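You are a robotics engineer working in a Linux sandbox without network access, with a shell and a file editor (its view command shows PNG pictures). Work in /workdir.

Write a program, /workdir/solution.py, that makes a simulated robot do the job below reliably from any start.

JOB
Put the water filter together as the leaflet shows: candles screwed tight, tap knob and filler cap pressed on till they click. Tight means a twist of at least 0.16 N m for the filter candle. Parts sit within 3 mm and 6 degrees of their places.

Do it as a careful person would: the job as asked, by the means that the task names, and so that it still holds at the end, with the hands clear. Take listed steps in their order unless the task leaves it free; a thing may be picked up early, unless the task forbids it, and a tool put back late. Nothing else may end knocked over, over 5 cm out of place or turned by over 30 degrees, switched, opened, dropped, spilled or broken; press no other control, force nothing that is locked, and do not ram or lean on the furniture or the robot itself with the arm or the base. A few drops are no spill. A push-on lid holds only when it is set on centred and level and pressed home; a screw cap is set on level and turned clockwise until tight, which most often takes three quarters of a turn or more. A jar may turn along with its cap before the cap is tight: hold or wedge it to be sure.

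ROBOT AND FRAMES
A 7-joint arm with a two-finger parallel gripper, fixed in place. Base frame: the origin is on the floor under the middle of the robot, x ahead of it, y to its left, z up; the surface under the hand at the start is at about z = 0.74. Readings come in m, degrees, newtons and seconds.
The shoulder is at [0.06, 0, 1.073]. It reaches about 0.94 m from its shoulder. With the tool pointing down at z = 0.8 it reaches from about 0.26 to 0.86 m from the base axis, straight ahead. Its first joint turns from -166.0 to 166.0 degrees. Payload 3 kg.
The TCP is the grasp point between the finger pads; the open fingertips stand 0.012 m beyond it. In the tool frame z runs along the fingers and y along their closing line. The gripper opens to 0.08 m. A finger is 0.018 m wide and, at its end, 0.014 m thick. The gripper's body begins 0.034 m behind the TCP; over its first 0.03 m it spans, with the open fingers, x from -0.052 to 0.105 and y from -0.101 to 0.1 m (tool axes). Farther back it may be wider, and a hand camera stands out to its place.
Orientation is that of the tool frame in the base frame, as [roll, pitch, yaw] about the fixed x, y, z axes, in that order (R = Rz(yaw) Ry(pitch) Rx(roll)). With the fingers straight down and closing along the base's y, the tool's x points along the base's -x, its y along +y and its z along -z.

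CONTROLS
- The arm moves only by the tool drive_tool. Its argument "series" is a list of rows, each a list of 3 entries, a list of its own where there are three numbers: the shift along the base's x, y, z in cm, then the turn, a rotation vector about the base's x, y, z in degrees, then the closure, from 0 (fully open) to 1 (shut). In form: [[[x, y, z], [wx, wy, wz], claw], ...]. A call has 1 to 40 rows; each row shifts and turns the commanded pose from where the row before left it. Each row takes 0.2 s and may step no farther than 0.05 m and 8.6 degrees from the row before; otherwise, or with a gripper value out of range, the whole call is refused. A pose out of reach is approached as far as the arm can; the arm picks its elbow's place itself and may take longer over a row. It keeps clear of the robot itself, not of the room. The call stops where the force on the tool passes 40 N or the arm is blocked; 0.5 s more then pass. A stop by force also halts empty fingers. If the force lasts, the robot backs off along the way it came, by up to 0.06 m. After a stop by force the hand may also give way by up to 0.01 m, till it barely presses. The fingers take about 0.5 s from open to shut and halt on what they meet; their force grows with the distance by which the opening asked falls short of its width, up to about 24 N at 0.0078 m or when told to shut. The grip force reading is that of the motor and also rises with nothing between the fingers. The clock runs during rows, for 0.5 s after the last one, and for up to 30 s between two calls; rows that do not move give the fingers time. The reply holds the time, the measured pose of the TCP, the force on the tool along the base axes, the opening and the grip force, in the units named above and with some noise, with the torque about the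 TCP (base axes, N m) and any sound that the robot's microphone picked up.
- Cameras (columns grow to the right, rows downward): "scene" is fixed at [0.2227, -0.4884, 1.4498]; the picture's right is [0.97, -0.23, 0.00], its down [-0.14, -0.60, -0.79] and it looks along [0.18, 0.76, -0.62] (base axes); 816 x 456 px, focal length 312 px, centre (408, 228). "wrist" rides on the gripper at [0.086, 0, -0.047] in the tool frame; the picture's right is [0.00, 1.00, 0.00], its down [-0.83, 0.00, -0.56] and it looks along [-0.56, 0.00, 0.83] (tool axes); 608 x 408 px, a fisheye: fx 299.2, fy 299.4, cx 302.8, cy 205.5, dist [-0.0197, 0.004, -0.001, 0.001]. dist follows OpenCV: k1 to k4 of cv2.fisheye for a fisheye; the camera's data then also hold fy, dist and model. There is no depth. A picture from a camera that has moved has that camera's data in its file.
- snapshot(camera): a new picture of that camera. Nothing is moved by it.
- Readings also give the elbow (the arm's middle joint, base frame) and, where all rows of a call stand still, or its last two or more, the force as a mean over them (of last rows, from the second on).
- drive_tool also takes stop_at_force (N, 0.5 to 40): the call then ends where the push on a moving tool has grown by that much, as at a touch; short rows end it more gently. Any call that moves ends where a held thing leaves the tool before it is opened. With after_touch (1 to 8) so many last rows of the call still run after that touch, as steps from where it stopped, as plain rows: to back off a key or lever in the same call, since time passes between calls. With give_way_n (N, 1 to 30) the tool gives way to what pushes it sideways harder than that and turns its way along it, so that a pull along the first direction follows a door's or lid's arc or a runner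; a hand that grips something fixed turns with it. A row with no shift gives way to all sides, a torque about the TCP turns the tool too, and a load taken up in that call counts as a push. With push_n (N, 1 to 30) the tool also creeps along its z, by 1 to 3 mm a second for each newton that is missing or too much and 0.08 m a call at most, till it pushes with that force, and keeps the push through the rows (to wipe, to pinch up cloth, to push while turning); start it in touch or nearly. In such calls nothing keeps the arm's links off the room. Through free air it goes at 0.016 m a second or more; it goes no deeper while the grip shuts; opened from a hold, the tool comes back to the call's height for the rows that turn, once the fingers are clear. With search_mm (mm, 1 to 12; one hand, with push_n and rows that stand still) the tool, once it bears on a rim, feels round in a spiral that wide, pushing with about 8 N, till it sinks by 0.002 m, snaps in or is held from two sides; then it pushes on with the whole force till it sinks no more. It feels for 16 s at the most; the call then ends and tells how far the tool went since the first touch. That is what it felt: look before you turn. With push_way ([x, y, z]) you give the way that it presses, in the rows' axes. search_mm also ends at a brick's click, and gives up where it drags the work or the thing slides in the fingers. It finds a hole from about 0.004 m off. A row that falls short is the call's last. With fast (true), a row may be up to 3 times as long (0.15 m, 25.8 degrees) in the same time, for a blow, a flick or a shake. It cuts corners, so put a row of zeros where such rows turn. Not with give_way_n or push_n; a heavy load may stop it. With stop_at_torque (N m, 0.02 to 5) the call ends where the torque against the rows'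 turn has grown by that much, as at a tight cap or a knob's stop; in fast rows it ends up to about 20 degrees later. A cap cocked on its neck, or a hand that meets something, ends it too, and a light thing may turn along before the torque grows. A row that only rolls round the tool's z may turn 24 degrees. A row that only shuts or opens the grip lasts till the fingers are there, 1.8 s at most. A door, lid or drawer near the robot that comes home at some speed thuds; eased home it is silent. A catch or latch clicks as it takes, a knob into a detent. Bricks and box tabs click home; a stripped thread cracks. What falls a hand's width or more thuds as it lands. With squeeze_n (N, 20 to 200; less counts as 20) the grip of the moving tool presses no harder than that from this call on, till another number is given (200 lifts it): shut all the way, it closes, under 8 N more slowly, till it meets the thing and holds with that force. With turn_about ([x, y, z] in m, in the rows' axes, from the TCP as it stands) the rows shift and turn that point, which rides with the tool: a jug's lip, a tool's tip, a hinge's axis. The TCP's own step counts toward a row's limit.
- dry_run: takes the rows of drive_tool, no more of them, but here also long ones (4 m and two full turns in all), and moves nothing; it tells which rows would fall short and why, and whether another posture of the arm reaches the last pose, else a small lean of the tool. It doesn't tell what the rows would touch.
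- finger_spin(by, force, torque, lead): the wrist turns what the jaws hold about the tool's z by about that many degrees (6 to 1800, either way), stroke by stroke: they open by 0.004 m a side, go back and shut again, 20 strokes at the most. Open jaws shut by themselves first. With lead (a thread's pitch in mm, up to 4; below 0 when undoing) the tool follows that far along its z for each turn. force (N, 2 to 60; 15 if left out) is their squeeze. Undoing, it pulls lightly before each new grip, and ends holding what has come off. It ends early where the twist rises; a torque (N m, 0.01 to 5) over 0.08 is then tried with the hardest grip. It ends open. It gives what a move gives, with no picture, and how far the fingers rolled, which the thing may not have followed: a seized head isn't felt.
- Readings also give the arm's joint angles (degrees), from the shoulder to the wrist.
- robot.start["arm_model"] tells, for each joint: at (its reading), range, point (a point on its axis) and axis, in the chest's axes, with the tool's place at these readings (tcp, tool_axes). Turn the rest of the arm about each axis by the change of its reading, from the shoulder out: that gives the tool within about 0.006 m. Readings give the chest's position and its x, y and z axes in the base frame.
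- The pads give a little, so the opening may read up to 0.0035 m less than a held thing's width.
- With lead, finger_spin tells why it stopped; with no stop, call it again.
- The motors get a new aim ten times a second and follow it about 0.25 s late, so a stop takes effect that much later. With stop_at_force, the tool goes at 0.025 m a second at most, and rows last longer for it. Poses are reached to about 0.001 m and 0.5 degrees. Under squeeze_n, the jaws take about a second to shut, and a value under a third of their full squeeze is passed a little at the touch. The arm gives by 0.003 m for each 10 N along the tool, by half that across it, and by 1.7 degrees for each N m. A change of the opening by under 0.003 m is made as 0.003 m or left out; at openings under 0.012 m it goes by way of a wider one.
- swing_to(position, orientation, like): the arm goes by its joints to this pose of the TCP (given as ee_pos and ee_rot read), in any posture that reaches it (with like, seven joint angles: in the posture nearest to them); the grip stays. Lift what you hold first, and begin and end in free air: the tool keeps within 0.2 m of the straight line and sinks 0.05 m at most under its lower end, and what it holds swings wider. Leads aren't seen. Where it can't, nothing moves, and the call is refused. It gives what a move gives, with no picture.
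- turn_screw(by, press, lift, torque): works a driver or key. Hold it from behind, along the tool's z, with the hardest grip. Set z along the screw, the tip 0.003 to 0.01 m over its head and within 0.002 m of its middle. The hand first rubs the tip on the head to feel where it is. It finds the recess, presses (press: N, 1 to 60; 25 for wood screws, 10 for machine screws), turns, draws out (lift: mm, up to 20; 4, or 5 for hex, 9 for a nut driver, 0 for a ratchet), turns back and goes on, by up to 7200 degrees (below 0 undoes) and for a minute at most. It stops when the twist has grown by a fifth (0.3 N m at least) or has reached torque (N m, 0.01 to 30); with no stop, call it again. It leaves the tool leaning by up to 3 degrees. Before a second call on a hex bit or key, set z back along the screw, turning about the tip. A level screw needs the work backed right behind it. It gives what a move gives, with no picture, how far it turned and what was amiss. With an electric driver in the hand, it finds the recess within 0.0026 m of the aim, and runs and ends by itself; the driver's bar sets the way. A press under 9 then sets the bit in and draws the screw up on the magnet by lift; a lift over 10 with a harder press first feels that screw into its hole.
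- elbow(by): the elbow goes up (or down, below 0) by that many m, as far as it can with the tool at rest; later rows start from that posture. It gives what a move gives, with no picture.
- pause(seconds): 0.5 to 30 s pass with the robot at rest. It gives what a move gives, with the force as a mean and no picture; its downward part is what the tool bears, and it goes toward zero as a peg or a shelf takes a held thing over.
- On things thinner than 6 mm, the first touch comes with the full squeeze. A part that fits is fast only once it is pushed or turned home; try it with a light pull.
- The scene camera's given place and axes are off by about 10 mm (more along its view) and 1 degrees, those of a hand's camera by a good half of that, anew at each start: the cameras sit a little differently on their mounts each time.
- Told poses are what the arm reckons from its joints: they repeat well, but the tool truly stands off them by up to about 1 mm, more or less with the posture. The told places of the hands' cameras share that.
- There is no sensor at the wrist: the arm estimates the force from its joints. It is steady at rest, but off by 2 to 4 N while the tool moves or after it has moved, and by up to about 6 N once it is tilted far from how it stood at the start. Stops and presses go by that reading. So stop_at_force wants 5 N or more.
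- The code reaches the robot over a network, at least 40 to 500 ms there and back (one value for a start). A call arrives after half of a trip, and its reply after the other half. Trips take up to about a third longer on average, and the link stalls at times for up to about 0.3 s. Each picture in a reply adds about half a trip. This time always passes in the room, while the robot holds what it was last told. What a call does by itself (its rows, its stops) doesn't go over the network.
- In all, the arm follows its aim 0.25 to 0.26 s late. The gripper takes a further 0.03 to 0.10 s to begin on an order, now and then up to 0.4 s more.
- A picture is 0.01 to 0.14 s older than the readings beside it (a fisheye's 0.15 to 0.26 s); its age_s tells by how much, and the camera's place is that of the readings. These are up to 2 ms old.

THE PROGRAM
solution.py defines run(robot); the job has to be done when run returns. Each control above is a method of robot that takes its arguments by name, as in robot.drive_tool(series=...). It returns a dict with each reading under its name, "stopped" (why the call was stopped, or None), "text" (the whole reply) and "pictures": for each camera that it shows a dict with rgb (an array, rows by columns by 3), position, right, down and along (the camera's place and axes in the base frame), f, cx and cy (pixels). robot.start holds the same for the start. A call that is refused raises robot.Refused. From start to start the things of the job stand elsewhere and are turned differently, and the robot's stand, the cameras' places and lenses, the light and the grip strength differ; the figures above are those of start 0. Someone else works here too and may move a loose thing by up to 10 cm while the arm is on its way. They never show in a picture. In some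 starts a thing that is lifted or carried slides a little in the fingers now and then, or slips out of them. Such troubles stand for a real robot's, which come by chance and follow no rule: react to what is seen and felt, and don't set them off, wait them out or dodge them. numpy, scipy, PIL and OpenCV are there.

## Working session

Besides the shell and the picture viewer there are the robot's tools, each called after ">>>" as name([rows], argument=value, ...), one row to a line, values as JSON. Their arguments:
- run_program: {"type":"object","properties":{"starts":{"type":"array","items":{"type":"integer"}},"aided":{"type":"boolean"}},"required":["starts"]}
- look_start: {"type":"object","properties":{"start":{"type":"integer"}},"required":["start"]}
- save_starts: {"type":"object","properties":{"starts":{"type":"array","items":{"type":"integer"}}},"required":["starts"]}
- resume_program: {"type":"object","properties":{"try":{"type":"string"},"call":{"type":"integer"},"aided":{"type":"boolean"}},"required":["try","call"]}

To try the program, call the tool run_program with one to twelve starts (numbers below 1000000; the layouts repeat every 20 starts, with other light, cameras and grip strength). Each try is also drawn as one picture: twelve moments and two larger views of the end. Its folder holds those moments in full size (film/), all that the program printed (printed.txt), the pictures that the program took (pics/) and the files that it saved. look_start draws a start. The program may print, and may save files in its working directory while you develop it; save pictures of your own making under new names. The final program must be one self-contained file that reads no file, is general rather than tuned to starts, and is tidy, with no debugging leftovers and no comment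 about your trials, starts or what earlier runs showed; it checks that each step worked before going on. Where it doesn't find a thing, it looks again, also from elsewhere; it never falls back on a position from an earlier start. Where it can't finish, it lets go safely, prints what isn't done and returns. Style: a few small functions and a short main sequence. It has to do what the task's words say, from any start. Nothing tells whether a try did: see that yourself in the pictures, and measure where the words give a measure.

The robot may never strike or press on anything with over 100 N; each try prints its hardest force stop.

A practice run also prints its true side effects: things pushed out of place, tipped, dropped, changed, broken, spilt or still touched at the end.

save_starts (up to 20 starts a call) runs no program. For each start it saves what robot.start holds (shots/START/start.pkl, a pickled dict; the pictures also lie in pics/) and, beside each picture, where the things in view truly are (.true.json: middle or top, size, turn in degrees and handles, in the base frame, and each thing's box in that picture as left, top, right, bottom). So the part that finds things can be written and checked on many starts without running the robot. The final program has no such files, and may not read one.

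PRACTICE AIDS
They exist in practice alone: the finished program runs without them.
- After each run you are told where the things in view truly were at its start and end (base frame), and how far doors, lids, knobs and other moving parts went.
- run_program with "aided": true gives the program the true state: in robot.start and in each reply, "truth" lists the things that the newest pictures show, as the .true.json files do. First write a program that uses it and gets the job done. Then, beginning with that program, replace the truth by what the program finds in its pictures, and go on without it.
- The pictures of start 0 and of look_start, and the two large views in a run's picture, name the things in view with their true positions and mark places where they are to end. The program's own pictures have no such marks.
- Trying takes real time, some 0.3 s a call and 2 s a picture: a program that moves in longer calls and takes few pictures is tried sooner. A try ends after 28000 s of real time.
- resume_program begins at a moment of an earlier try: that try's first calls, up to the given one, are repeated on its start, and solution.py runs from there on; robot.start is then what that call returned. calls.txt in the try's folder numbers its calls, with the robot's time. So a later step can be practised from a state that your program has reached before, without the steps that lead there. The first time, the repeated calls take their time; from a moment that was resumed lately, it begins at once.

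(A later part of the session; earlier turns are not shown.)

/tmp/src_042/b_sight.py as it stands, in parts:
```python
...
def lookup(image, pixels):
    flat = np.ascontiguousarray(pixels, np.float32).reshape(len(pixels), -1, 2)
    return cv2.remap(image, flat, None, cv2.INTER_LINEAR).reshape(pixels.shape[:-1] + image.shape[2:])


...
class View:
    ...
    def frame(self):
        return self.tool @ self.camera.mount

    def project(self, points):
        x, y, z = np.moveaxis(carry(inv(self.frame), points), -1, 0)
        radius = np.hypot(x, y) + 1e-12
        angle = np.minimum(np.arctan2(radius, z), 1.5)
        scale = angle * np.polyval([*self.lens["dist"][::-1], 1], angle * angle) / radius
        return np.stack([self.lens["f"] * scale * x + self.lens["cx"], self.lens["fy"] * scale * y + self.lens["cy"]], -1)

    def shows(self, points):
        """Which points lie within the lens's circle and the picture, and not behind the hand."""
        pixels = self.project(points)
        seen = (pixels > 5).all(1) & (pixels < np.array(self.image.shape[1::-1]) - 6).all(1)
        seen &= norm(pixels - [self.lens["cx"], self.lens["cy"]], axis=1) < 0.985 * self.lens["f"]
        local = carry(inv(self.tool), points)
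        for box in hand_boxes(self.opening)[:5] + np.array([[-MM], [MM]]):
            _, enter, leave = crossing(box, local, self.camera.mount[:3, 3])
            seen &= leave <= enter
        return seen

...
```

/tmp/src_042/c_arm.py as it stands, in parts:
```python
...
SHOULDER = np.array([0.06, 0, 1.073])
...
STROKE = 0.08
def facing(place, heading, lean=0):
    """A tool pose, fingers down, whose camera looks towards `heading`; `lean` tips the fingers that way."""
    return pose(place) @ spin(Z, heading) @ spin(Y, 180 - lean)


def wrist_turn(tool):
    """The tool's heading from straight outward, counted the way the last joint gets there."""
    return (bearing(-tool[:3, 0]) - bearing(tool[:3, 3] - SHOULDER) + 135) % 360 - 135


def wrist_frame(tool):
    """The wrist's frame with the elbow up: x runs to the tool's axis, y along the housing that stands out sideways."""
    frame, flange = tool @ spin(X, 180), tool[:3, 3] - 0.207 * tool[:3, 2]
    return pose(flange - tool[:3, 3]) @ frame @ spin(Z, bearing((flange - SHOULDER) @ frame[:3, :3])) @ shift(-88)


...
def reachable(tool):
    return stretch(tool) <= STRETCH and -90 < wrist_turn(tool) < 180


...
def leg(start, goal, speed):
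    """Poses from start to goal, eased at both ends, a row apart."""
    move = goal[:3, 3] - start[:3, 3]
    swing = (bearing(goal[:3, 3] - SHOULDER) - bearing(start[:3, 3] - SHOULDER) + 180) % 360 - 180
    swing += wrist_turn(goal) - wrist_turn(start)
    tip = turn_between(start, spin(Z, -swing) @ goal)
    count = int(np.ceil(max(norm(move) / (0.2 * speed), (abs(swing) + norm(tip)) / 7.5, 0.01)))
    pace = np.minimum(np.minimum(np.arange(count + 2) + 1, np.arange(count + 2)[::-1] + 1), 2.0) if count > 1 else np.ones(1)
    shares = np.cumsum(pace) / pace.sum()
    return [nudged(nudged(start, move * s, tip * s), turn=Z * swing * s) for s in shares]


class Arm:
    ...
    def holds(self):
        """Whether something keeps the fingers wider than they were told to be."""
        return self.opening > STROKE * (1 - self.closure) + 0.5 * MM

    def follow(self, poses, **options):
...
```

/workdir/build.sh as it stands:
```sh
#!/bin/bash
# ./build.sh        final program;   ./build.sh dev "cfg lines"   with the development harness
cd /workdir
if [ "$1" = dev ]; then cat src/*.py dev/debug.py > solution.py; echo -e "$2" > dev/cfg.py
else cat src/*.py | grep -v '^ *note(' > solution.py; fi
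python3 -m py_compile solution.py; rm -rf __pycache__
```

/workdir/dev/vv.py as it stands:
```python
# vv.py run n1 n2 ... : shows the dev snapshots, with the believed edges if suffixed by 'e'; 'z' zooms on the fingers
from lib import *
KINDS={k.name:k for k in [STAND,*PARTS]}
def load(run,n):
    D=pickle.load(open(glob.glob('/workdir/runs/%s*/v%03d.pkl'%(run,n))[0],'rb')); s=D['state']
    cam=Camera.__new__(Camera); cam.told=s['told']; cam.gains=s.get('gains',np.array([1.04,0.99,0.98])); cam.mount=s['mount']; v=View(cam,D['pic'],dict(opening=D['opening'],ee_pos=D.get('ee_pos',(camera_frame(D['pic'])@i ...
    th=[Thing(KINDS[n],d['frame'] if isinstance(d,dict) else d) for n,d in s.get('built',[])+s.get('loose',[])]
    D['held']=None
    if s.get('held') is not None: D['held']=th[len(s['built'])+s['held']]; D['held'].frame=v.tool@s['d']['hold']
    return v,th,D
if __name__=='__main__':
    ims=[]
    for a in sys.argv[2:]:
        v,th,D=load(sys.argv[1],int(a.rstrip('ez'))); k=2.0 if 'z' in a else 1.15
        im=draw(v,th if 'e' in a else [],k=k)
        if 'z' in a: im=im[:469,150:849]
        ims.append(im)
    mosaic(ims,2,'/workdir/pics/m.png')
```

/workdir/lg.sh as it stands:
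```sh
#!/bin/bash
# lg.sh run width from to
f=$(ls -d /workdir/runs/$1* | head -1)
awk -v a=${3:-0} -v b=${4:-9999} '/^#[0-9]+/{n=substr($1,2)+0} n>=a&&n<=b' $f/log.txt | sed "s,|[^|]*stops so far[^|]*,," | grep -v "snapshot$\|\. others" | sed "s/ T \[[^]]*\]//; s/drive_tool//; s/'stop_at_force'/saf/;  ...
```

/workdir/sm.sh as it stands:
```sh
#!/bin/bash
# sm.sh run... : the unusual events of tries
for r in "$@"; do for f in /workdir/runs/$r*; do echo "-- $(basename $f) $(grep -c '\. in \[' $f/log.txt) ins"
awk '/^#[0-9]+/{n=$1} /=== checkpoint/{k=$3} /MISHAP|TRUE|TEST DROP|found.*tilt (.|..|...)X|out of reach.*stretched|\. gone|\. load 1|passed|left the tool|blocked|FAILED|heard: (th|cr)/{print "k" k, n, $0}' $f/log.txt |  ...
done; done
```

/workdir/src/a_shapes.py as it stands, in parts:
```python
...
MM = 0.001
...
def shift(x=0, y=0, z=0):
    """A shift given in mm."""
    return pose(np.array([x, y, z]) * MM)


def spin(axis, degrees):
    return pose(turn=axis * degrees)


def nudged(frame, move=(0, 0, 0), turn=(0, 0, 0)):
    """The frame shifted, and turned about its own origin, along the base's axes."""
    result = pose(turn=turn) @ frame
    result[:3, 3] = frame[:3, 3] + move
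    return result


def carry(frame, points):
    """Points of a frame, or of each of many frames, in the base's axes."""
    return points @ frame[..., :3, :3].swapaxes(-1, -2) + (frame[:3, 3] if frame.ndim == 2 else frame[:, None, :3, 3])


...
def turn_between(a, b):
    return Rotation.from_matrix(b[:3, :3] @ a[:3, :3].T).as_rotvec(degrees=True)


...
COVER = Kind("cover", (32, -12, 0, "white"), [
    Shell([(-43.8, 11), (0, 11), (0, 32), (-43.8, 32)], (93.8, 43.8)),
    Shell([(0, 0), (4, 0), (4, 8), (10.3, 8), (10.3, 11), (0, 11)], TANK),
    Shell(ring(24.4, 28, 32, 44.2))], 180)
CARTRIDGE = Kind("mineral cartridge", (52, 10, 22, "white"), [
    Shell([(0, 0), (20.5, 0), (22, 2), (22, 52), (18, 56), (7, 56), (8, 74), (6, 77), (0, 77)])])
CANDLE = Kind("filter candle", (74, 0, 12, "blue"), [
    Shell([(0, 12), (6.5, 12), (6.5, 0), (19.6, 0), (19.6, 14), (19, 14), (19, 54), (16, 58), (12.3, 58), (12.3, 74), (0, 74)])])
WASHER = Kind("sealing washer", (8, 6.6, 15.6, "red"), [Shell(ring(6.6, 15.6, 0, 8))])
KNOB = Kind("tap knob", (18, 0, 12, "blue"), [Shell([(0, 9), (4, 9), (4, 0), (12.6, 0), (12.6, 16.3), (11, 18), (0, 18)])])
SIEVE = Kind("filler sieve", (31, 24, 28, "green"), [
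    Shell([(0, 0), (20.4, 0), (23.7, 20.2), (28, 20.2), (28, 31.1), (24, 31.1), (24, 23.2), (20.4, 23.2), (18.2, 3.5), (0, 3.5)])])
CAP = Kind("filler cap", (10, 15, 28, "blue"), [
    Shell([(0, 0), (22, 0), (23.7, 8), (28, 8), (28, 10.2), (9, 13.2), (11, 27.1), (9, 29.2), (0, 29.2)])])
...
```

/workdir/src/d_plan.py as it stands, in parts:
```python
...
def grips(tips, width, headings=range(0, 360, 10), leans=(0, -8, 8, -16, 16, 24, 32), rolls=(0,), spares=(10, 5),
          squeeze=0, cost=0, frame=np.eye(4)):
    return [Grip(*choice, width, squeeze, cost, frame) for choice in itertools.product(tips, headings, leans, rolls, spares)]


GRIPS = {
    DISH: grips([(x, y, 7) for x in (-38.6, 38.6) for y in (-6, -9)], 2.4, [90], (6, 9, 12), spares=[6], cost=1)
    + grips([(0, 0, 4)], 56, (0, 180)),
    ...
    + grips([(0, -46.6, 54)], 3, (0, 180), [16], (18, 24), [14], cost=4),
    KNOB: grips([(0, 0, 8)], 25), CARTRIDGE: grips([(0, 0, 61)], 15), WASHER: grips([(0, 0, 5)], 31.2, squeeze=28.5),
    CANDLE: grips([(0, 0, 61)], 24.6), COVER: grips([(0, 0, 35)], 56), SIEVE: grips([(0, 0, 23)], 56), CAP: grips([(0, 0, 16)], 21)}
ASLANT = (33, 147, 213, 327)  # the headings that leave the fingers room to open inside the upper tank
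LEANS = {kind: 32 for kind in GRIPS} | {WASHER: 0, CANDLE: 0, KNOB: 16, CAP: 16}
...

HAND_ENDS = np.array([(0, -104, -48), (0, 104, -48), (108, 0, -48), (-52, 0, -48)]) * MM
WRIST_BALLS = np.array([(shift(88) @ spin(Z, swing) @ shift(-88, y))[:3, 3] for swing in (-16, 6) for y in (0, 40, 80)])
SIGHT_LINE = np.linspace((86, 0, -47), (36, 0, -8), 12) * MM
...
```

```bash
cd /workdir; python3 - <<'E'
p='src/d_plan.py'; s=open(p).read()
old=s[s.index("    KNOB: grips([(0, 0, 8)], 25)"):s.index("ASLANT =")]
new='''    KNOB: round_grips(8, 25), CARTRIDGE: round_grips(61, 15), WASHER: round_grips(5, 31.2, squeeze=28.5),
    CANDLE: round_grips(61, 24.6), COVER: round_grips(35, 56), SIEVE: round_grips(23, 56), CAP: round_grips(16, 21)}
'''
s=s.replace(old,new)
old='''GRIPS = {
'''
new='''def round_grips(height, width, squeeze=0):
    """Grips on an upright round part. Leaning fingers reach a little past it, so that their lower corners touch nothing."""
    choices = grips([(0, 0, height)], width, leans=(0, -8, 8, -16, 16, 24, 32, 36), squeeze=squeeze)
    for grip in choices:
        grip.entry = grip.tool = grip.tool @ shift(-13 * np.sin(np.radians(grip.lean)))
    return choices


GRIPS = {
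'''
s=s.replace(old,new); open(p,'w').write(s)
p='src/b_sight.py'; s=open(p).read()
old='''        """Which points lie within the lens's circle and the picture, and not behind the hand."""
        pixels = self.project(points)
        seen = (pixels > 5).all(1) & (pixels < np.array(self.image.shape[1::-1]) - 6).all(1)
'''
new='''        """Which points lie within the lens's circle and the picture, not right before the lens, and not behind the hand."""
        pixels, seen = self.project(points), norm(points - self.frame[:3, 3], axis=1) > 0.07
        seen &= (pixels > 5).all(1) & (pixels < np.array(self.image.shape[1::-1]) - 6).all(1)
'''
assert old in s; open(p,'w').write(s.replace(old,new))
E
./lg.sh 045_start1014 200 297 335 | cut -c1-190
```

```text
 . confirm rival 0.90 cover m0.90 S [321. 44.2 0.] up [-0. -0.] yaw -6.9 H [15.3 0.2 121.] err [0.2 -0.9 -0.9] tilt 0
#298 {saf: 6} t926 p [0.7735, 0.375, 0.787] F [-1.8, 0.7, -0.6] o75.9  19: FORCE
 . confirm rival 0.74 cover m0.73 S [320.7 44.3 0.] up [-0. -0.] yaw -7.0 H [5.2 0.1 47.7] err [0. -0.6 -0.9] tilt 0
 . joint cover m0.82 S [320.9 44.2 0.] up [-0. -0.] yaw -6.9 H [5.3 -0.1 47.7] err [0.1 -0.8 -0.9] tilt 0
#300 {} t929 p [0.7733, 0.3749, 0.787] F [-1.0, 1.3, 0.7] o55.4 
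#301 {} t931 p [0.7734, 0.3749, 0.8174] F [-0.6, 1.2, -2.4] o55.4 
 . load 0 1.0 px -0.01 cover m0.65 S [320.6 44.4 30.4] up [0.3 -0.5] yaw -6.6 H [4.9 0.1 47.8] err [-0. -0.6 -0.5] tilt 0
#303 {} t934 p [0.764, 0.3695, 0.9672] F [-0.2, 1.5, -1.7] o0.0 heard: thud| 5: the held thing left the tool; the commanded pose is now the measured one
 . TRUE SLIDE filter cover [17.5 -1.4 179.1] tilt 0 at [0.769 0.378 0.762]
 . MISHAP cover m0.00 S [317.8 33.9 180.2] up [0.2 -0.5] yaw -6.7 H [4.9 0.1 47.8] err [-4.4 -7. 179.3] tilt 0
#305 {} t937 p [0.7643, 0.3697, 1.017] F [-0.1, -0.1, -0.6] o0.0 
#306 {} t943 p [0.7486, 0.3814, 0.9299] F [-0.8, 0.5, -0.1] o80.1 
#308 {} t948 p [0.7537, 0.3532, 0.9302] F [1.3, 0.7, -1.5] o80.1 
#310 {} t954 p [0.7708, 0.3544, 0.9299] F [-1.2, 2.2, 1.1] o80.1 
 . found cover cover m0.87 S [316.6 41.4 0.] up [-0. -0.] yaw -5.4 H [-14.1 -18.7 190.8] err [0.1 -0.7 -0.9] tilt 0
#312 {} t961 p [0.7679, 0.3751, 0.8605] F [-0.2, 0.5, 0.1] o75.9 
 . confirm rival 0.87 cover m0.87 S [316. 41. 0.] up [-0. -0.] yaw -5.3 H [14.8 0.2 120.6] err [-0.7 -0.5 -0.9] tilt 0
#314 {saf: 6} t967 p [0.7677, 0.3747, 0.7858] F [-1.5, 0.9, 0.6] o75.9 
#315 {saf: 6} t970 p [0.7678, 0.3758, 0.786] F [-1.4, 0.6, 0.6] o75.9 
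 . confirm rival 0.73 cover m0.73 S [315.9 40.7 0.] up [-0. -0.] yaw -5.3 H [5. 0.4 46.7] err [-1. -0.7 -0.9] tilt 0
 . joint cover m0.80 S [315.9 41. 0.] up [-0. -0.] yaw -5.3 H [4.7 0.2 46.8] err [-0.7 -0.5 -0.9] tilt 0
#317 {} t973 p [0.7678, 0.3758, 0.786] F [-1.2, 0.9, 0.2] o55.4 
#318 {} t974 p [0.7674, 0.3757, 0.8152] F [0.6, 0.6, 1.5] o0.8 | 6: the held thing left the tool; the commanded pose is now the measured one
 . load 1 12.6 px 0.16 cover m0.25 S [314.3 44.6 33.8] up [2.5 -6.5] yaw -4.0 H [-0. -0.2 42.8] err [-2.4 0.6 32.8] tilt 0
#320 {} t980 p [0.5149, 0.5701, 1.057] F [-0.6, -0.3, 0.1] o0.0 
 . TRUE SLIDE filter cover [117.4 -296.5 239.1] tilt 0 at [0.771 0.378 0.762]
 . MISHAP cover m0.00 S [0.3 -1.7 275.2] up [-0.2 0.] yaw 0.9 H [-0. -0.2 42.8] err [-255.9 192.7 274.3] tilt 0
#322 {} t983 p [0.5153, 0.5702, 1.1073] F [-1.6, 0.7, -0.8] o0.0 
 . seated [1.8 1.8 -1.] 2.7 cover m0.22 S [1.5 1.4 239.5] up [-1.7 2.1] yaw -0.4 H [-0.7 -2.7 128.8] err [-252.7 195. 238.6] tilt 0
#324 {} t987 p [0.515, 0.5702, 1.1068] F [-1.6, 1.5, -0.2] o0.0 
 . seated [-3.8 3.1 -0.7] 1.0 cover m0.28 S [-4.1 2.6 239.8] up [0.3 -1.] yaw -0.2 H [-4.3 -2.8 128.1] err [-256.1 198.5 238.9] tilt 0
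#326 {} t994 p [0.4953, 0.5713, 1.0496] F [0.2, -0.9, 1.5] o80.1 
#328 {} t1000 p [0.5119, 0.5493, 1.0495] F [-1.8, -0.6, -1.7] o80.1 
#330 {} t1005 p [0.5356, 0.5662, 1.0498] F [-0.8, 1.2, 0.9] o80.1 
#331 swing_to {} t1006 p [0.5343, 0.5679, 1.1105] F [-1.5, 1.3, -0.1] o80.1 
#332 {} t1009 p [0.5352, 0.5678, 1.0499] F [-2.0, 1.7, 0.9] o80.1 
 . found cover cover m0.92 S [317.6 42.9 0.] up [-0. -0.] yaw -5.8 H [262.2 152.4 310.4] err [-0.2 -0.4 -0.9] tilt 0
#334 {} t1017 p [0.7709, 0.375, 0.8604] F [0.5, 0.8, 0.8] o75.9 
 . confirm rival 0.88 cover m0.88 S [317.6 43.1 0.] up [-0. -0.] yaw -5.6 H [13.9 1. 120.6] err [-0.1 -0.2 -0.9] tilt 0
```

```bash
cd /workdir; ./lg.sh 045_start1018 200 184 245 | grep -v "saf: 6" | cut -c1-190;  W=150 N=40 ./sm.sh 045_start1018 | tail -n +10
```

```text
#184 {} t371 p [0.6446, 0.3486, 0.9512] F [0.1, -0.1, -0.1] o0.0  5: the held thing left the tool; the commanded pose is now the measured one
 . TRUE SLIDE filter candle [0.8 67.6 158.3] tilt 91 at [0.58 0.366 0.759]
#186 {} t372 p [0.6447, 0.3487, 0.9513] F [-0.2, -0.2, 0.0] o15.0 
#187 {} t374 p [0.6441, 0.3488, 1.0008] F [-1.1, 0.0, -0.4] o15.0 
 . confirm rival 0.37 candle m0.00 S [242.4 -65.3 139.7] up [-0.2 0.1] yaw -0.3 H [-3.8 5.5 122.8] err [59.9 -11.7 156.] tilt 91
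 . MISHAP candle m0.00 S [249.5 -65.5 139.7] up [-0.2 0.1] yaw -0.3 H [-0.1 -0.6 122.8] err [64.8 -16.9 156.] tilt 91
#189 {} t377 p [0.6443, 0.3481, 1.0508] F [-0.3, -0.6, -0.6] o15.0 
#190 {} t383 p [0.6263, 0.3594, 0.9304] F [-0.6, -0.9, 1.2] o79.6 
#192 {} t387 p [0.6342, 0.3318, 0.93] F [0.0, 1.2, 1.8] o79.6 
#194 {} t392 p [0.661, 0.34, 0.9295] F [1.3, -0.1, 1.1] o79.6 
 . found filter candle candle m0.81 S [223.1 -81.2 20.5] up [-49.4 -29.] yaw 27.1 H [-48.5 8.4 170.6] err [-0.8 -0.1 -1.] tilt 91
#196 {} t404 p [0.5766, 0.3671, 0.8421] F [-0.6, 0.2, 1.6] o57.6 
 . confirm rival 0.06 candle m0.59 S [222.8 -81.2 20.5] up [-49.4 -29.] yaw 27.1 H [-53.2 -0.2 75.4] err [-0.9 0.1 -1.] tilt 91
 . confirm rival 0.00 candle m0.50 S [223. -80.8 20.5] up [-49.4 -29.] yaw 27.1 H [-39.5 -0.6 1.6] err [-0.5 0.2 -1.] tilt 91
 . joint candle m0.54 S [222.9 -81.1 20.5] up [-49.4 -28.9] yaw 27.1 H [-39.2 -0.7 1.6] err [-0.8 0.2 -1.] tilt 91
#200 {} t412 p [0.5781, 0.3673, 0.7674] F [0.2, -1.0, 1.8] o37.1 
#201 {} t413 p [0.5777, 0.3672, 0.7969] F [0.9, -1.2, -1.2] o37.1 
 . load 1 4.7 px 0.09 candle m0.34 S [221.9 -80.9 47.7] up [-49.3 -28.8] yaw -150.9 H [-39.3 0. 4.] err [-1.2 -0. 0.3] tilt 90
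#203 {} t421 p [0.2467, 0.5395, 0.8057] F [0.1, -0.2, -0.6] o36.9 
 . TRUE SLIDE filter candle [-0.7 -1. 2.] tilt 96 at [0.248 0.543 0.796]
 . load 0 1.5 px 0.00 candle m0.42 S [-188.7 -180.6 60.] up [32.5 -47.2] yaw 120.3 H [-39.3 0. 4.5] err [-1. -1.6 1.5] tilt 96
#205 {saf: 5} t424 p [0.2482, 0.5384, 0.7697] F [0.2, 0.6, 1.8] o36.9  11: FORCE
#206 {} t425 p [0.2482, 0.5384, 0.7697] F [0.2, 0.2, 1.8] o42.8 
#207 {} t427 p [0.248, 0.5381, 0.8194] F [-0.7, -0.5, -0.4] o42.8 
#208 {} t432 p [0.2364, 0.5709, 0.9303] F [0.5, -1.8, 0.6] o79.9 
#210 {} t436 p [0.2599, 0.5551, 0.9301] F [0.3, -0.7, 1.1] o79.9 
#212 {} t441 p [0.2754, 0.5791, 0.9301] F [0.1, -1.2, 0.9] o79.9 
#213 swing_to {} t442 p [0.2751, 0.5799, 0.9903] F [-1.2, -0.7, -0.1] o79.9 
#214 {} t444 p [0.276, 0.5789, 0.9294] F [1.0, -0.9, 2.6] o79.9 
 . found filter candle candle m0.75 S [-190.3 -179.5 19.6] up [32.8 -47.] yaw 125.9 H [-22. -4.9 171.5] err [-1.1 -0.7 -1.8] tilt 90
#216 {} t454 p [0.2458, 0.5336, 0.8391] F [0.6, -0.8, 0.5] o58.0 
#217 swing_to {} t457 p [0.2448, 0.5349, 0.8998] F [1.2, 0.8, 0.5] o58.0 
#218 {} t458 p [0.2453, 0.5341, 0.8392] F [0.5, 0.0, 0.9] o58.0 
 . confirm rival 0.00 candle m0.65 S [-191.4 -179. 19.6] up [32.8 -47.] yaw 125.9 H [-0.1 1. 94.1] err [-1.5 0.5 -1.8] tilt 90
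 . confirm rival 0.00 candle m0.45 S [-196.2 -174.3 19.6] up [32.8 -47.] yaw 125.9 H [-42.4 2. 32.] err [-1.5 7.1 -1.8] tilt 90
 . confirm rival 0.00 candle m0.57 S [-198.3 -169.5 19.6] up [32.8 -47.] yaw 125.9 H [-41.3 -1.6 31.6] err [0.3 12. -1.8] tilt 90
 . confirm rival 0.00 candle m0.57 S [-197.8 -170.4 19.6] up [32.8 -46.9] yaw 125.9 H [-35.2 0.1 28.] err [0.1 11.1 -1.8] tilt 90
#227 {} t472 p [0.2469, 0.5474, 0.7643] F [0.2, -0.9, 0.6] o37.4 
#228 {} t474 p [0.2467, 0.5479, 0.7943] F [1.8, -1.2, -0.4] o37.4 
 . load 1 10.8 px 0.13 candle m0.36 S [-198.1 -170. 41.2] up [32.6 -46.8] yaw -56.9 H [-31.4 0. 35.1] err [2.1 11.7 -5.9] tilt 90
#230 {} t482 p [0.2622, 0.7076, 0.8285] F [1.4, -0.4, -0.5] o37.4 
 . load 1 5.5 px 0.10 candle m0.42 S [-274.7 -82.7 51.1] up [9.3 9.] yaw 45.2 H [-26.7 -0.1 28.5] err [1.6 -0.3 -6.5] tilt 17
#232 {saf: 5} t486 p [0.2621, 0.7087, 0.7784] F [0.7, -1.2, -0.4] o37.4 
#233 {} t488 p [0.2621, 0.7087, 0.7784] F [0.7, -1.2, 0.4] o43.3 
#234 {} t490 p [0.2618, 0.7088, 0.8281] F [1.4, -0.1, -1.8] o43.3 
#235 {} t492 p [0.2627, 0.706, 0.9289] F [1.1, -0.1, 0.4] o80.1 | 11: the arm was blocked; the commanded pose is now the measured one
#237 {} t497 p [0.2682, 0.6894, 0.9302] F [0.6, 0.4, 0.3] o80.1 |
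#239 {} t502 p [0.2825, 0.7146, 0.9301] F [0.7, -1.3, 0.7] o80.1 |
#240 swing_to {} t503 p [0.2825, 0.7141, 0.9899] F [-1.2, -1.3, 0.6] o80.1 
#241 {} t505 p [0.2837, 0.7138, 0.9301] F [1.2, -0.7, 1.3] o80.1 |
 . found filter candle candle m0.77 S [-277.7 -84.8 -0.] up [0. -0.] yaw 0.0 H [-25.2 -1.2 191.9] err [-0.2 -0.5 -1.7] tilt 0
#243 {} t513 p [0.7002, 0.3121, 0.8393] F [0.1, -0.1, 0.4] o51.0 |
 . confirm rival 0.97 washer m0.96 S [314.1 -52.5 -0.] up [0. -0.] yaw -0.0 H [-0.3 0.8 101.] err [-0.4 -0.6 -1.7] tilt 0
k9 #268 #268 {} t558 p [0.2576, 0.7091, 0.9621] F [-0.5, -0.6, 0.4] o0.0 |stopped in row 5: the held thing left the tool; the commanded pose is now th
k9 #269 . TRUE SLIDE filter candle [14.7 -64. 168.9] tilt 91 at [0.323 0.722 0.759]
k9 #269 . MISHAP candle m0.00 S [-278. -86.1 150.9] H [0.9 0.5 72.9] err [-65.3 -13.7 167.2] tilt 91
k9 #285 . load 1 2.6 px 0.13 candle m0.48 S [-264. -59.3 49.5] H [-39.2 -0. 8.9] err [0.1 -0.9 -0.9] tilt 91
k9 #305 . load 1 5.9 px 0.08 candle m0.41 S [-188.3 -182.1 45.8] H [-34.6 -0. 32.5] err [-0.5 -0.9 -2.5] tilt 92
k9 #307 . TRUE SLIDE filter candle [0.1 0. 2.6] tilt 14 at [0.27 0.709 0.816]
k9 #307 . load 1 6.9 px 0.09 candle m0.46 S [-278.8 -85.4 44.8] H [-37.7 -0.1 27.9] err [-0.1 -0.4 2.] tilt 14
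k9 #311 #311 {} t662 p [0.2762, 0.6975, 0.9289] F [0.6, -0.3, 0.5] o79.9 |stopped in row 9: the arm was blocked (hand on something outside); the comma
k9 #326 #326 {} t692 p [0.2632, 0.709, 0.9776] F [0.0, -0.4, 0.8] o0.0 |stopped in row 5: the held thing left the tool; the commanded pose is now the 
k9 #327 . TRUE SLIDE filter candle [-9. 68.1 185.3] tilt 91 at [0.197 0.688 0.759]
k9 #327 . MISHAP candle m0.00 S [-274.7 -82.3 166.8] H [0.6 0.6 72.6] err [66. 20.5 183.] tilt 91
k9 #340 #340 {} t729 p [0.1946, 0.686, 0.7968] F [1.2, -1.9, -0.4] o0.0 ||stopped in row 6: the held thing left the tool; the commanded pose is now th
k9 #341 . MISHAP candle m0.00 S [-288.5 -110.7 50.1] H [-39.9 -0. 8.5] err [5.4 -11.1 28.4] tilt 91
k9 #373 . load 1 5.3 px 0.08 candle m0.38 S [-186.3 -181.8 45.9] H [-34.1 -0.1 31.9] err [0. -1. -2.9] tilt 90
k9 #375 . TRUE SLIDE filter candle [1.8 -1. 0.8] tilt 16 at [0.27 0.709 0.818]
k9 #379 #379 {} t824 p [0.2617, 0.7067, 0.9285] F [0.3, -1.4, 0.3] o80.1 |stopped in row 13: the arm was blocked; the commanded pose is now the measur
k9 #394 . TRUE SLIDE filter candle [0.2 -0.1 2.8] tilt 1 at [0.473 0.614 1.]
k9 #394 . load 1 3.7 px 0.14 candle m0.62 S [-60.1 -0.9 222.8] H [0.9 0.7 75.6] err [-1.1 0. -1.9] tilt 1
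k10 #415 . MISHAP candle m0.00 S [-300. -210.4 -0.] H [-0.6 0.8 73.5] err [-29. 59.5 -1.7] tilt 0
k12 #483 . load 1 3.6 px 0.07 cover m0.59 S [246.5 41.6 28.] H [10.6 0.7 46.8] err [-1.1 -0.3 -2.6] tilt 0
```

```bash
cd /workdir; grep -E "^#(234|235|237|239|311|313|379) " runs/045_start1018/log.txt | cut -c1-420; grep -l "arm was blocked" runs/0[34]*/log.txt | tr '\n' ' '; cd dev; python3 vv.py 045_start1018 236 312 238 380
```

```text
#234 drive_tool {} rows 7 t490 p [0.2618, 0.7088, 0.8281] F [1.4, -0.1, -1.8] T [-0.06, -0.04, 0.14] o43.3 q [ 76  52   9  80 -64  61 -58] 
#235 drive_tool {} rows 39 t492 p [0.2627, 0.706, 0.9289] F [1.1, -0.1, 0.4] T [0.02, 0.17, 0.04] o80.1 q [ 76  51  12  66 -47  82 -59] |stopped in row 11: the arm was blocked; the commanded pose is now the measured one
#237 drive_tool {} rows 19 t497 p [0.2682, 0.6894, 0.9302] F [0.6, 0.4, 0.3] T [-0.01, 0.09, 0.06] o80.1 q [ 58  40  20  82 -15  60 -23] |
#239 drive_tool {} rows 18 t502 p [0.2825, 0.7146, 0.9301] F [0.7, -1.3, 0.7] T [-0.03, 0.12, 0.07] o80.1 q [  50   50   34   71  -28   66 -108] |
#311 drive_tool {} rows 39 t662 p [0.2762, 0.6975, 0.9289] F [0.6, -0.3, 0.5] T [-0.06, 0.26, -0.01] o79.9 q [ 75  45  11  79 -59  73 -60] |stopped in row 9: the arm was blocked (hand on something outside); the commanded pose is now the measured one
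#313 drive_tool {} rows 22 t668 p [0.2677, 0.6893, 0.9301] F [-0.9, -1.0, 1.8] T [0.03, -0.09, -0.12] o79.9 q [ 57  41  21  82 -16  60 -22] |
#379 drive_tool {} rows 39 t824 p [0.2617, 0.7067, 0.9285] F [0.3, -1.4, 0.3] T [-0.01, 0.07, 0.22] o80.1 q [ 95  55 -22  61 -17  79 -65] |stopped in row 13: the arm was blocked; the commanded pose is now the measured one
runs/045_start1018/log.txt 
```

View /workdir/pics/m.png

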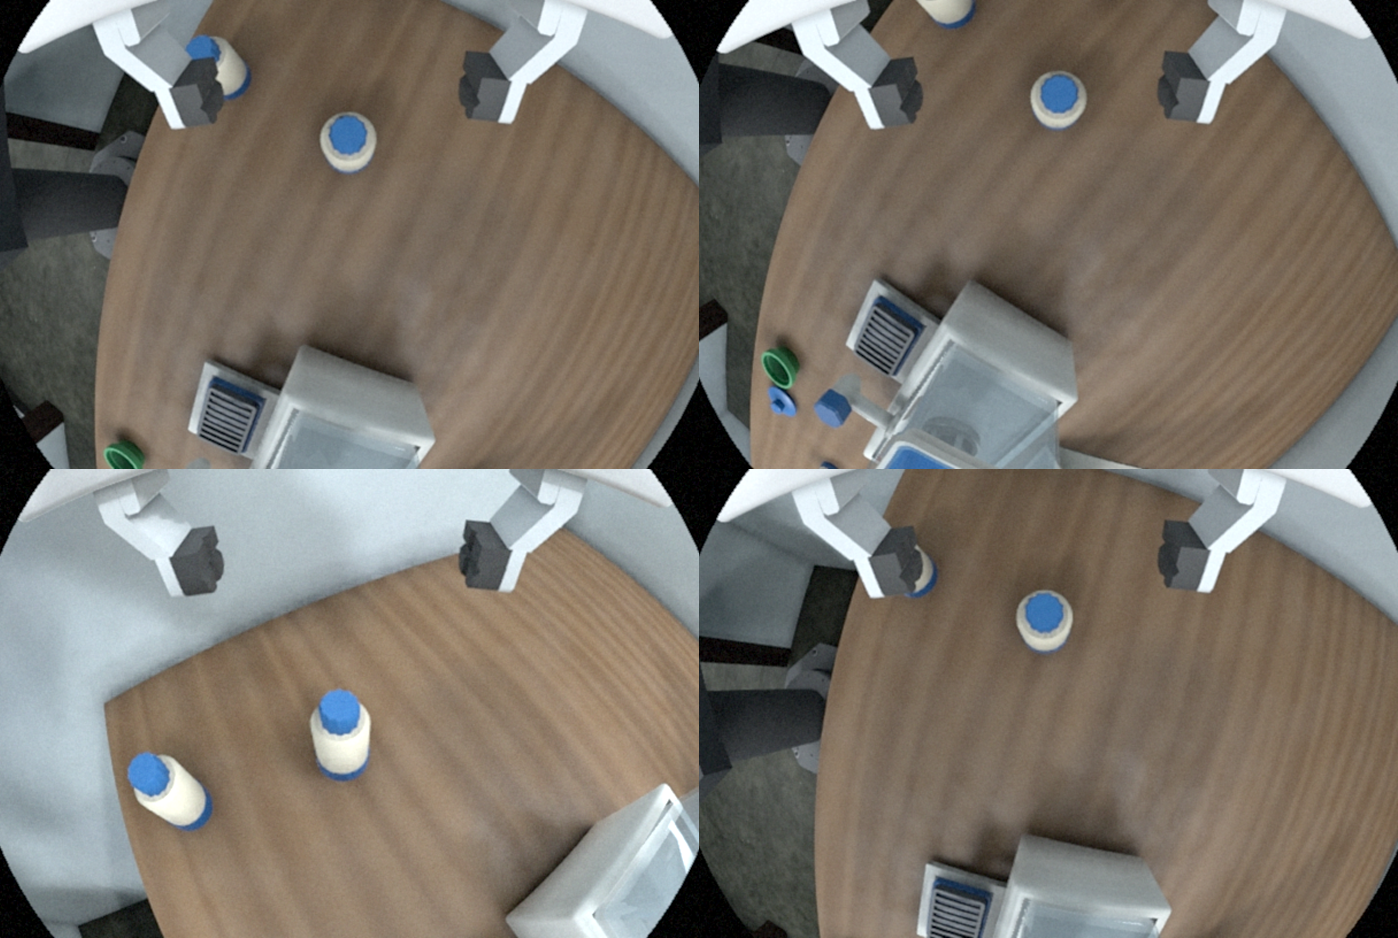

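```bash
cd /workdir/dev; cat > t_x.py <<'E'
from vv import *
np.set_printoptions(suppress=True,precision=0,linewidth=200)
V=[]
for n in 229,231,236,238,241,307,312,375,380:
    try: v,th,D=load('045_start1018',n)
    except Exception as e: continue
    S=inv(th[0].frame); V.append(v); T=S@v.tool
    print(n,'tcp',T[:3,3]/MM,'z',T[:3,2]*100,'flange',carry(T,np.array([0,0,-0.207]))/MM,'wrist',(S@wrist_frame(v.tool))[:3,3]/MM,'ends',(carry(T,HAND_ENDS)/MM).tolist() and np.round(carry(T,HAND_ENDS)/MM).astype(int).tolist())
print('shoulder',carry(S,SHOULDER)/MM)
x,y=np.meshgrid(np.arange(-0.7,0.3,0.001),np.arange(0.45,-0.45,-0.001)); P=carry(inv(S),np.dstack([x,y,0*x]))
v=load('045_start1018',238)[0]; seen=v.shows(P.reshape(-1,3)).reshape(x.shape); im=lookup(v.image,v.project(P))*seen[...,None]
im=(255*(im/np.percentile(im,99.5)).clip(0,1)**0.7).astype('u1')[...,::-1].copy()
for u in np.arange(-0.7,0.3,0.1):
    for w in np.arange(-0.4,0.45,0.1): cv2.circle(im,(int((u+0.7)/0.001),int((0.45-w)/0.001)),3,(0,255,255) if abs(u)+abs(w)>0.01 else (0,0,255),-1)
cv2.imwrite('/workdir/pics/m.png',cv2.resize(im,None,fx=.7,fy=.7))
E
python3 t_x.py
```

```text
229 tcp [-173. -206.   56.] z [-29.  41. -87.] flange [-114. -290.  235.] wrist [ -89. -363.  193.] ends [[-74, -166, 97], [-245, -285, 98], [-106, -302, 44], [-185, -188, 124]]
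231 tcp [-275.  -82.   90.] z [ 48.  49. -73.] flange [-375. -183.  241.] wrist [-311. -243.  243.] ends [[-372, -32, 126], [-224, -179, 125], [-242, -50, 199], [-325, -132, 90]]
236 tcp [-274.  -83.  191.] z [ 58.  25. -77.] flange [-394. -135.  351.] wrist [-347. -209.  361.] ends [[-343, 1, 228], [-260, -190, 228], [-225, -62, 296], [-338, -111, 195]]
238 tcp [-258.  -90.  192.] z [   0.    0. -100.] flange [-258.  -91.  399.] wrist [-216. -168.  399.] ends [[-204, -2, 240], [-312, -180, 240], [-165, -146, 240], [-302, -64, 240]]
307 tcp [-273.  -79.   91.] z [ 49.  49. -72.] flange [-374. -180.  241.] wrist [-311. -241.  242.] ends [[-370, -29, 126], [-223, -176, 125], [-241, -47, 200], [-323, -129, 90]]
312 tcp [-258.  -79.  191.] z [ 60.  43. -67.] flange [-382. -169.  330.] wrist [-328. -238.  333.] ends [[-348, -16, 223], [-226, -184, 223], [-228, -57, 303], [-315, -120, 184]]
375 tcp [-273.  -79.   90.] z [ 49.  50. -71.] flange [-375. -181.  237.] wrist [-311. -242.  239.] ends [[-369, -28, 125], [-223, -177, 123], [-241, -49, 199], [-323, -128, 87]]
380 tcp [-275.  -83.  190.] z [ 57.  17. -80.] flange [-393. -118.  357.] wrist [-349. -193.  372.] ends [[-331, 9, 230], [-273, -191, 228], [-218, -68, 293], [-342, -102, 198]]
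shoulder [  82. -725.  335.]
```

View /workdir/pics/m.png

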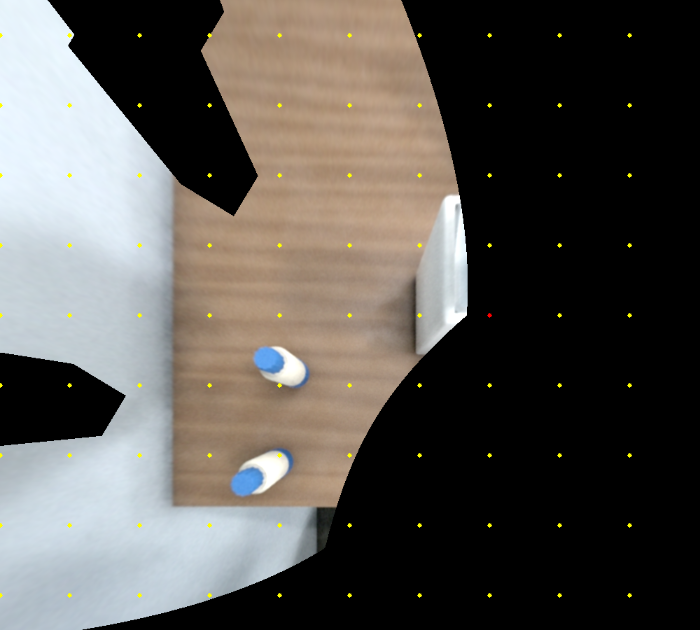

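```bash
cd /workdir; grep -h "left the tool" runs/0[34]*/log.txt | grep -o " o[0-9.]* " | sort | uniq -c | sort -k2 | tr '\n' ';'; python3 - <<'E'
p='src/c_arm.py'; s=open(p).read()
old='''    tip = turn_between(start, spin(Z, -swing) @ goal)
'''
new='''    tip = turn_between(start @ spin(Z, -swing), goal)
'''
assert old in s; s=s.replace(old,new)
old='''    return [nudged(nudged(start, move * s, tip * s), turn=Z * swing * s) for s in shares]
'''
new='''    return [nudged(start @ spin(Z, -swing * s), move * s, tip * s) for s in shares]
'''
assert old in s; s=s.replace(old,new)
open(p,'w').write(s)
p='src/d_plan.py'; s=open(p).read()
old='''HAND_ENDS = np.array([(0, -104, -48), (0, 104, -48), (108, 0, -48), (-52, 0, -48)]) * MM
'''
new='''HAND_ENDS = np.array([(0, -104, -48), (0, 104, -48), (108, 0, -48), (-52, 0, -48),
                      (0, -50, -280), (0, 50, -280), (50, 0, -280), (-50, 0, -280)]) * MM
'''
assert old in s; s=s.replace(old,new)
open(p,'w').write(s)
E
cd dev; cat > t_x.py <<'E'
from lib import *
rng=np.random.default_rng(0); worst=0; wt=0
for _ in range(3000):
    P=[]
    while len(P)<2:
        t=nudged(facing([rng.uniform(.2,.75),rng.uniform(.1,.8),rng.uniform(.8,1.1)],rng.uniform(0,360),rng.uniform(-50,40)),turn=X*rng.choice([0,0,24]))
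        if reachable(t): P.append(t)
    L=[P[0]]+leg(*P,0.2); worst=max(worst,max(norm(turn_between(a,b)) for a,b in zip(L,L[1:]))); assert np.allclose(L[-1],P[1],atol=1e-6)
    w=[wrist_turn(t) for t in L]; wt=max(wt,max(w)-180,-90-min(w))
print(worst,wt)
E
python3 t_x.py
```

```text
     20  o0.0 ;      1  o0.8 ;      1  o25.9 ;      1  o26.2 ;      1  o28.5 ;      1  o29.5 ;      1  o30.1 ;7.171507327851981 1.2127572221795617
```

```bash
cd /workdir; grep -E -B4 -A4 "o(25.9|26.2|28.5|29.5|30.1) .*left the tool" runs/0[34]*/log.txt | sed "s/ T \[[^]]*\]//; s/drive_tool//; s/ q \[[^]]*\]//; s/  */ /g; s/runs.//; s/.log.txt//; s/ up \[[^]]*\]//" | grep -v snapshot | cut -c1-175
```

```text
030_start60-#193 {'stop_at_force': 6} rows 22 t384 p [0.6425, 0.2705, 0.7565] F [-1.4, 0.8, 2.1] o51.7 
030_start60- . confirm rival 0.80 washer m0.81 S [ 303.4 -122.7 0. ] yaw -0.1 H [-0.6 -0.2 17.2] err [ 0.1 0.6 -0.7] tilt 0
030_start60- . joint washer m0.78 S [ 303.5 -123.4 0. ] yaw -0.1 H [ 0.1 -0.3 17.2] err [-0.4 0.1 -0.7] tilt 0
030_start60:#195 {} rows 3 t386 p [0.6426, 0.2705, 0.7566] F [-1.3, 0.8, 2.0] o29.5 |stopped in row 3: the held thing left the tool; the commanded pose is now the measured one
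030_start60-#196 {} rows 3 t387 p [0.6426, 0.2705, 0.7566] F [-1.6, 0.6, 1.9] o29.8 
030_start60-#197 {} rows 6 t389 p [0.6427, 0.2701, 0.787] F [0.6, 0.9, -0.9] o29.8 
030_start60- . load 0 3.5 px -0.02 washer m0.79 S [ 303.6 -122.8 31.1] yaw 0.2 H [-0.6 0. 16.5] err [ 0.2 0.4 -0.5] tilt 0
--
030_start69-#184 {'stop_at_force': 6} rows 10 t421 p [0.5566, 0.1882, 0.756] F [0.1, 0.4, 1.7] o51.0 
030_start69- . confirm rival 0.82 washer m0.82 S [-148.3 -212.1 -0. ] yaw 7.1 H [-0.1 0. 17.1] err [-0.4 -0.7 -1.1] tilt 0
030_start69- . joint washer m0.88 S [-148.3 -212.2 -0. ] yaw 7.1 H [ 0. 0.1 17.1] err [-0.5 -0.8 -1.1] tilt 0
030_start69:#186 {} rows 3 t423 p [0.5566, 0.1881, 0.7561] F [0.5, 0.5, 0.9] o28.5 |stopped in row 3: the held thing left the tool; the commanded pose is now the measured one
030_start69-#187 {} rows 3 t424 p [0.5567, 0.1881, 0.7561] F [0.5, 0.4, 0.7] o29.7 
030_start69-#188 {} rows 6 t426 p [0.5563, 0.1881, 0.7857] F [1.0, -1.4, 0.7] o29.7 
030_start69- . load 0 0.3 px 0.00 washer m0.63 S [-148.1 -212.5 29.7] yaw 6.9 H [ 0. 0. 17.1] err [ 0.3 0.1 -1.4] tilt 0
--
039_start70-#177 {'stop_at_force': 6} rows 22 t365 p [0.5823, 0.3723, 0.7566] F [-1.6, -0.3, 0.1] o50.8 
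039_start70- . confirm rival 0.82 washer m0.82 S [188.2 -94. -0. ] yaw -0.1 H [-0.6 0.1 17.3] err [-1.2 -0.3 -0.7] tilt 0
039_start70- . joint washer m0.87 S [188.6 -93.8 -0. ] yaw -0.1 H [-0.2 -0.1 17.3] err [-0.7 -0.5 -0.7] tilt 0
039_start70:#179 {} rows 3 t366 p [0.5825, 0.3723, 0.7557] F [-1.6, -0.3, 0.8] o26.2 |stopped in row 3: the held thing left the tool; the commanded pose is now the measured on
039_start70-#180 {} rows 3 t367 p [0.5825, 0.3724, 0.7557] F [-1.5, -0.4, 0.7] o26.2 
039_start70-#181 {} rows 3 t369 p [0.5825, 0.3724, 0.7557] F [-1.7, -0.3, 0.8] o51.1 
039_start70- . MISHAP washer m0.00 S [188.6 -93.8 -0. ] yaw -0.1 H [-0.3 0.1 16.4] err [-0.7 -0.5 -0.7] tilt 0
039_start70-#182 {} rows 7 t371 p [0.5827, 0.3719, 0.8057] F [0.1, 0.1, -0.4] o51.1 
--
044_start1000-#248 {'stop_at_force': 6} rows 10 t606 p [0.5494, 0.3587, 0.7561] F [-0.6, 1.5, -0.1] o50.9 
044_start1000- . confirm rival 0.85 washer m0.85 S [ 175.2 -126.7 0. ] yaw -0.0 H [-0.7 0. 16.9] err [-0.2 1.2 -0.8] tilt 0
044_start1000- . joint washer m0.93 S [ 175.3 -127. 0. ] yaw -0.0 H [-0.4 -0.1 16.9] err [-0.3 0.9 -0.8] tilt 0
044_start1000:#250 {} rows 3 t608 p [0.5495, 0.3587, 0.7562] F [-0.7, 1.5, 0.0] o30.1 |stopped in row 3: the held thing left the tool; the commanded pose is now the measured o
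044_start1000-#251 {} rows 3 t610 p [0.5495, 0.3587, 0.7562] F [-0.7, 1.4, 0.0] o30.1 
044_start1000-#252 {} rows 6 t612 p [0.5496, 0.3588, 0.786] F [-0.2, 0.6, -1.1] o30.1 
044_start1000- . load 0 3.2 px 0.00 washer m0.72 S [ 175.3 -126.3 30.7] yaw -0.0 H [-0.9 -0. 16.1] err [ 0.2 1.4 -1.1] tilt 1
--
044_start1000-#288 {'stop_at_force': 6} rows 22 t695 p [0.643, 0.2698, 0.7567] F [-1.1, 1.5, 0.4] o51.7 
044_start1000- . confirm rival 0.84 washer m0.84 S [ 303.4 -123.3 -0. ] yaw -0.0 H [-0.7 1. 17.5] err [-0. 1. -0.8] tilt 0
044_start1000- . joint washer m0.92 S [ 303.4 -123.6 -0. ] yaw -0.0 H [-0.4 1. 17.5] err [-0.2 0.7 -0.8] tilt 0
044_start1000:#290 {} rows 3 t698 p [0.643, 0.2697, 0.7567] F [-1.3, 1.8, 0.3] o25.9 |stopped in row 3: the held thing left the tool; the commanded pose is now the measured on
044_start1000-#291 {} rows 3 t699 p [0.643, 0.2697, 0.7567] F [-1.2, 1.6, 0.3] o26.1 
044_start1000-#292 {} rows 3 t701 p [0.643, 0.2697, 0.7567] F [-1.4, 1.5, 0.5] o51.1 
044_start1000- . MISHAP washer m0.00 S [ 303.4 -123.6 -0. ] yaw -0.0 H [-0.4 1.1 17.5] err [-0.2 0.7 -0.8] tilt 0
044_start1000-#293 {} rows 7 t703 p [0.6425, 0.2701, 0.8065] F [-0.2, 0.4, -0.4] o51.1 
```

```bash
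cd /workdir; python3 - <<'E'
p='src/c_arm.py'; s=open(p).read()
old='''        return self.opening > STROKE * (1 - self.closure) + 0.5 * MM
'''
new='''        return self.opening > STROKE * (1 - self.closure) + 0.5 * MM and "left the tool" not in str(self.reading.get("stopped"))
'''
assert old in s; open(p,'w').write(s.replace(old,new))
E
./build.sh dev ""
```

```text
(no output)
```

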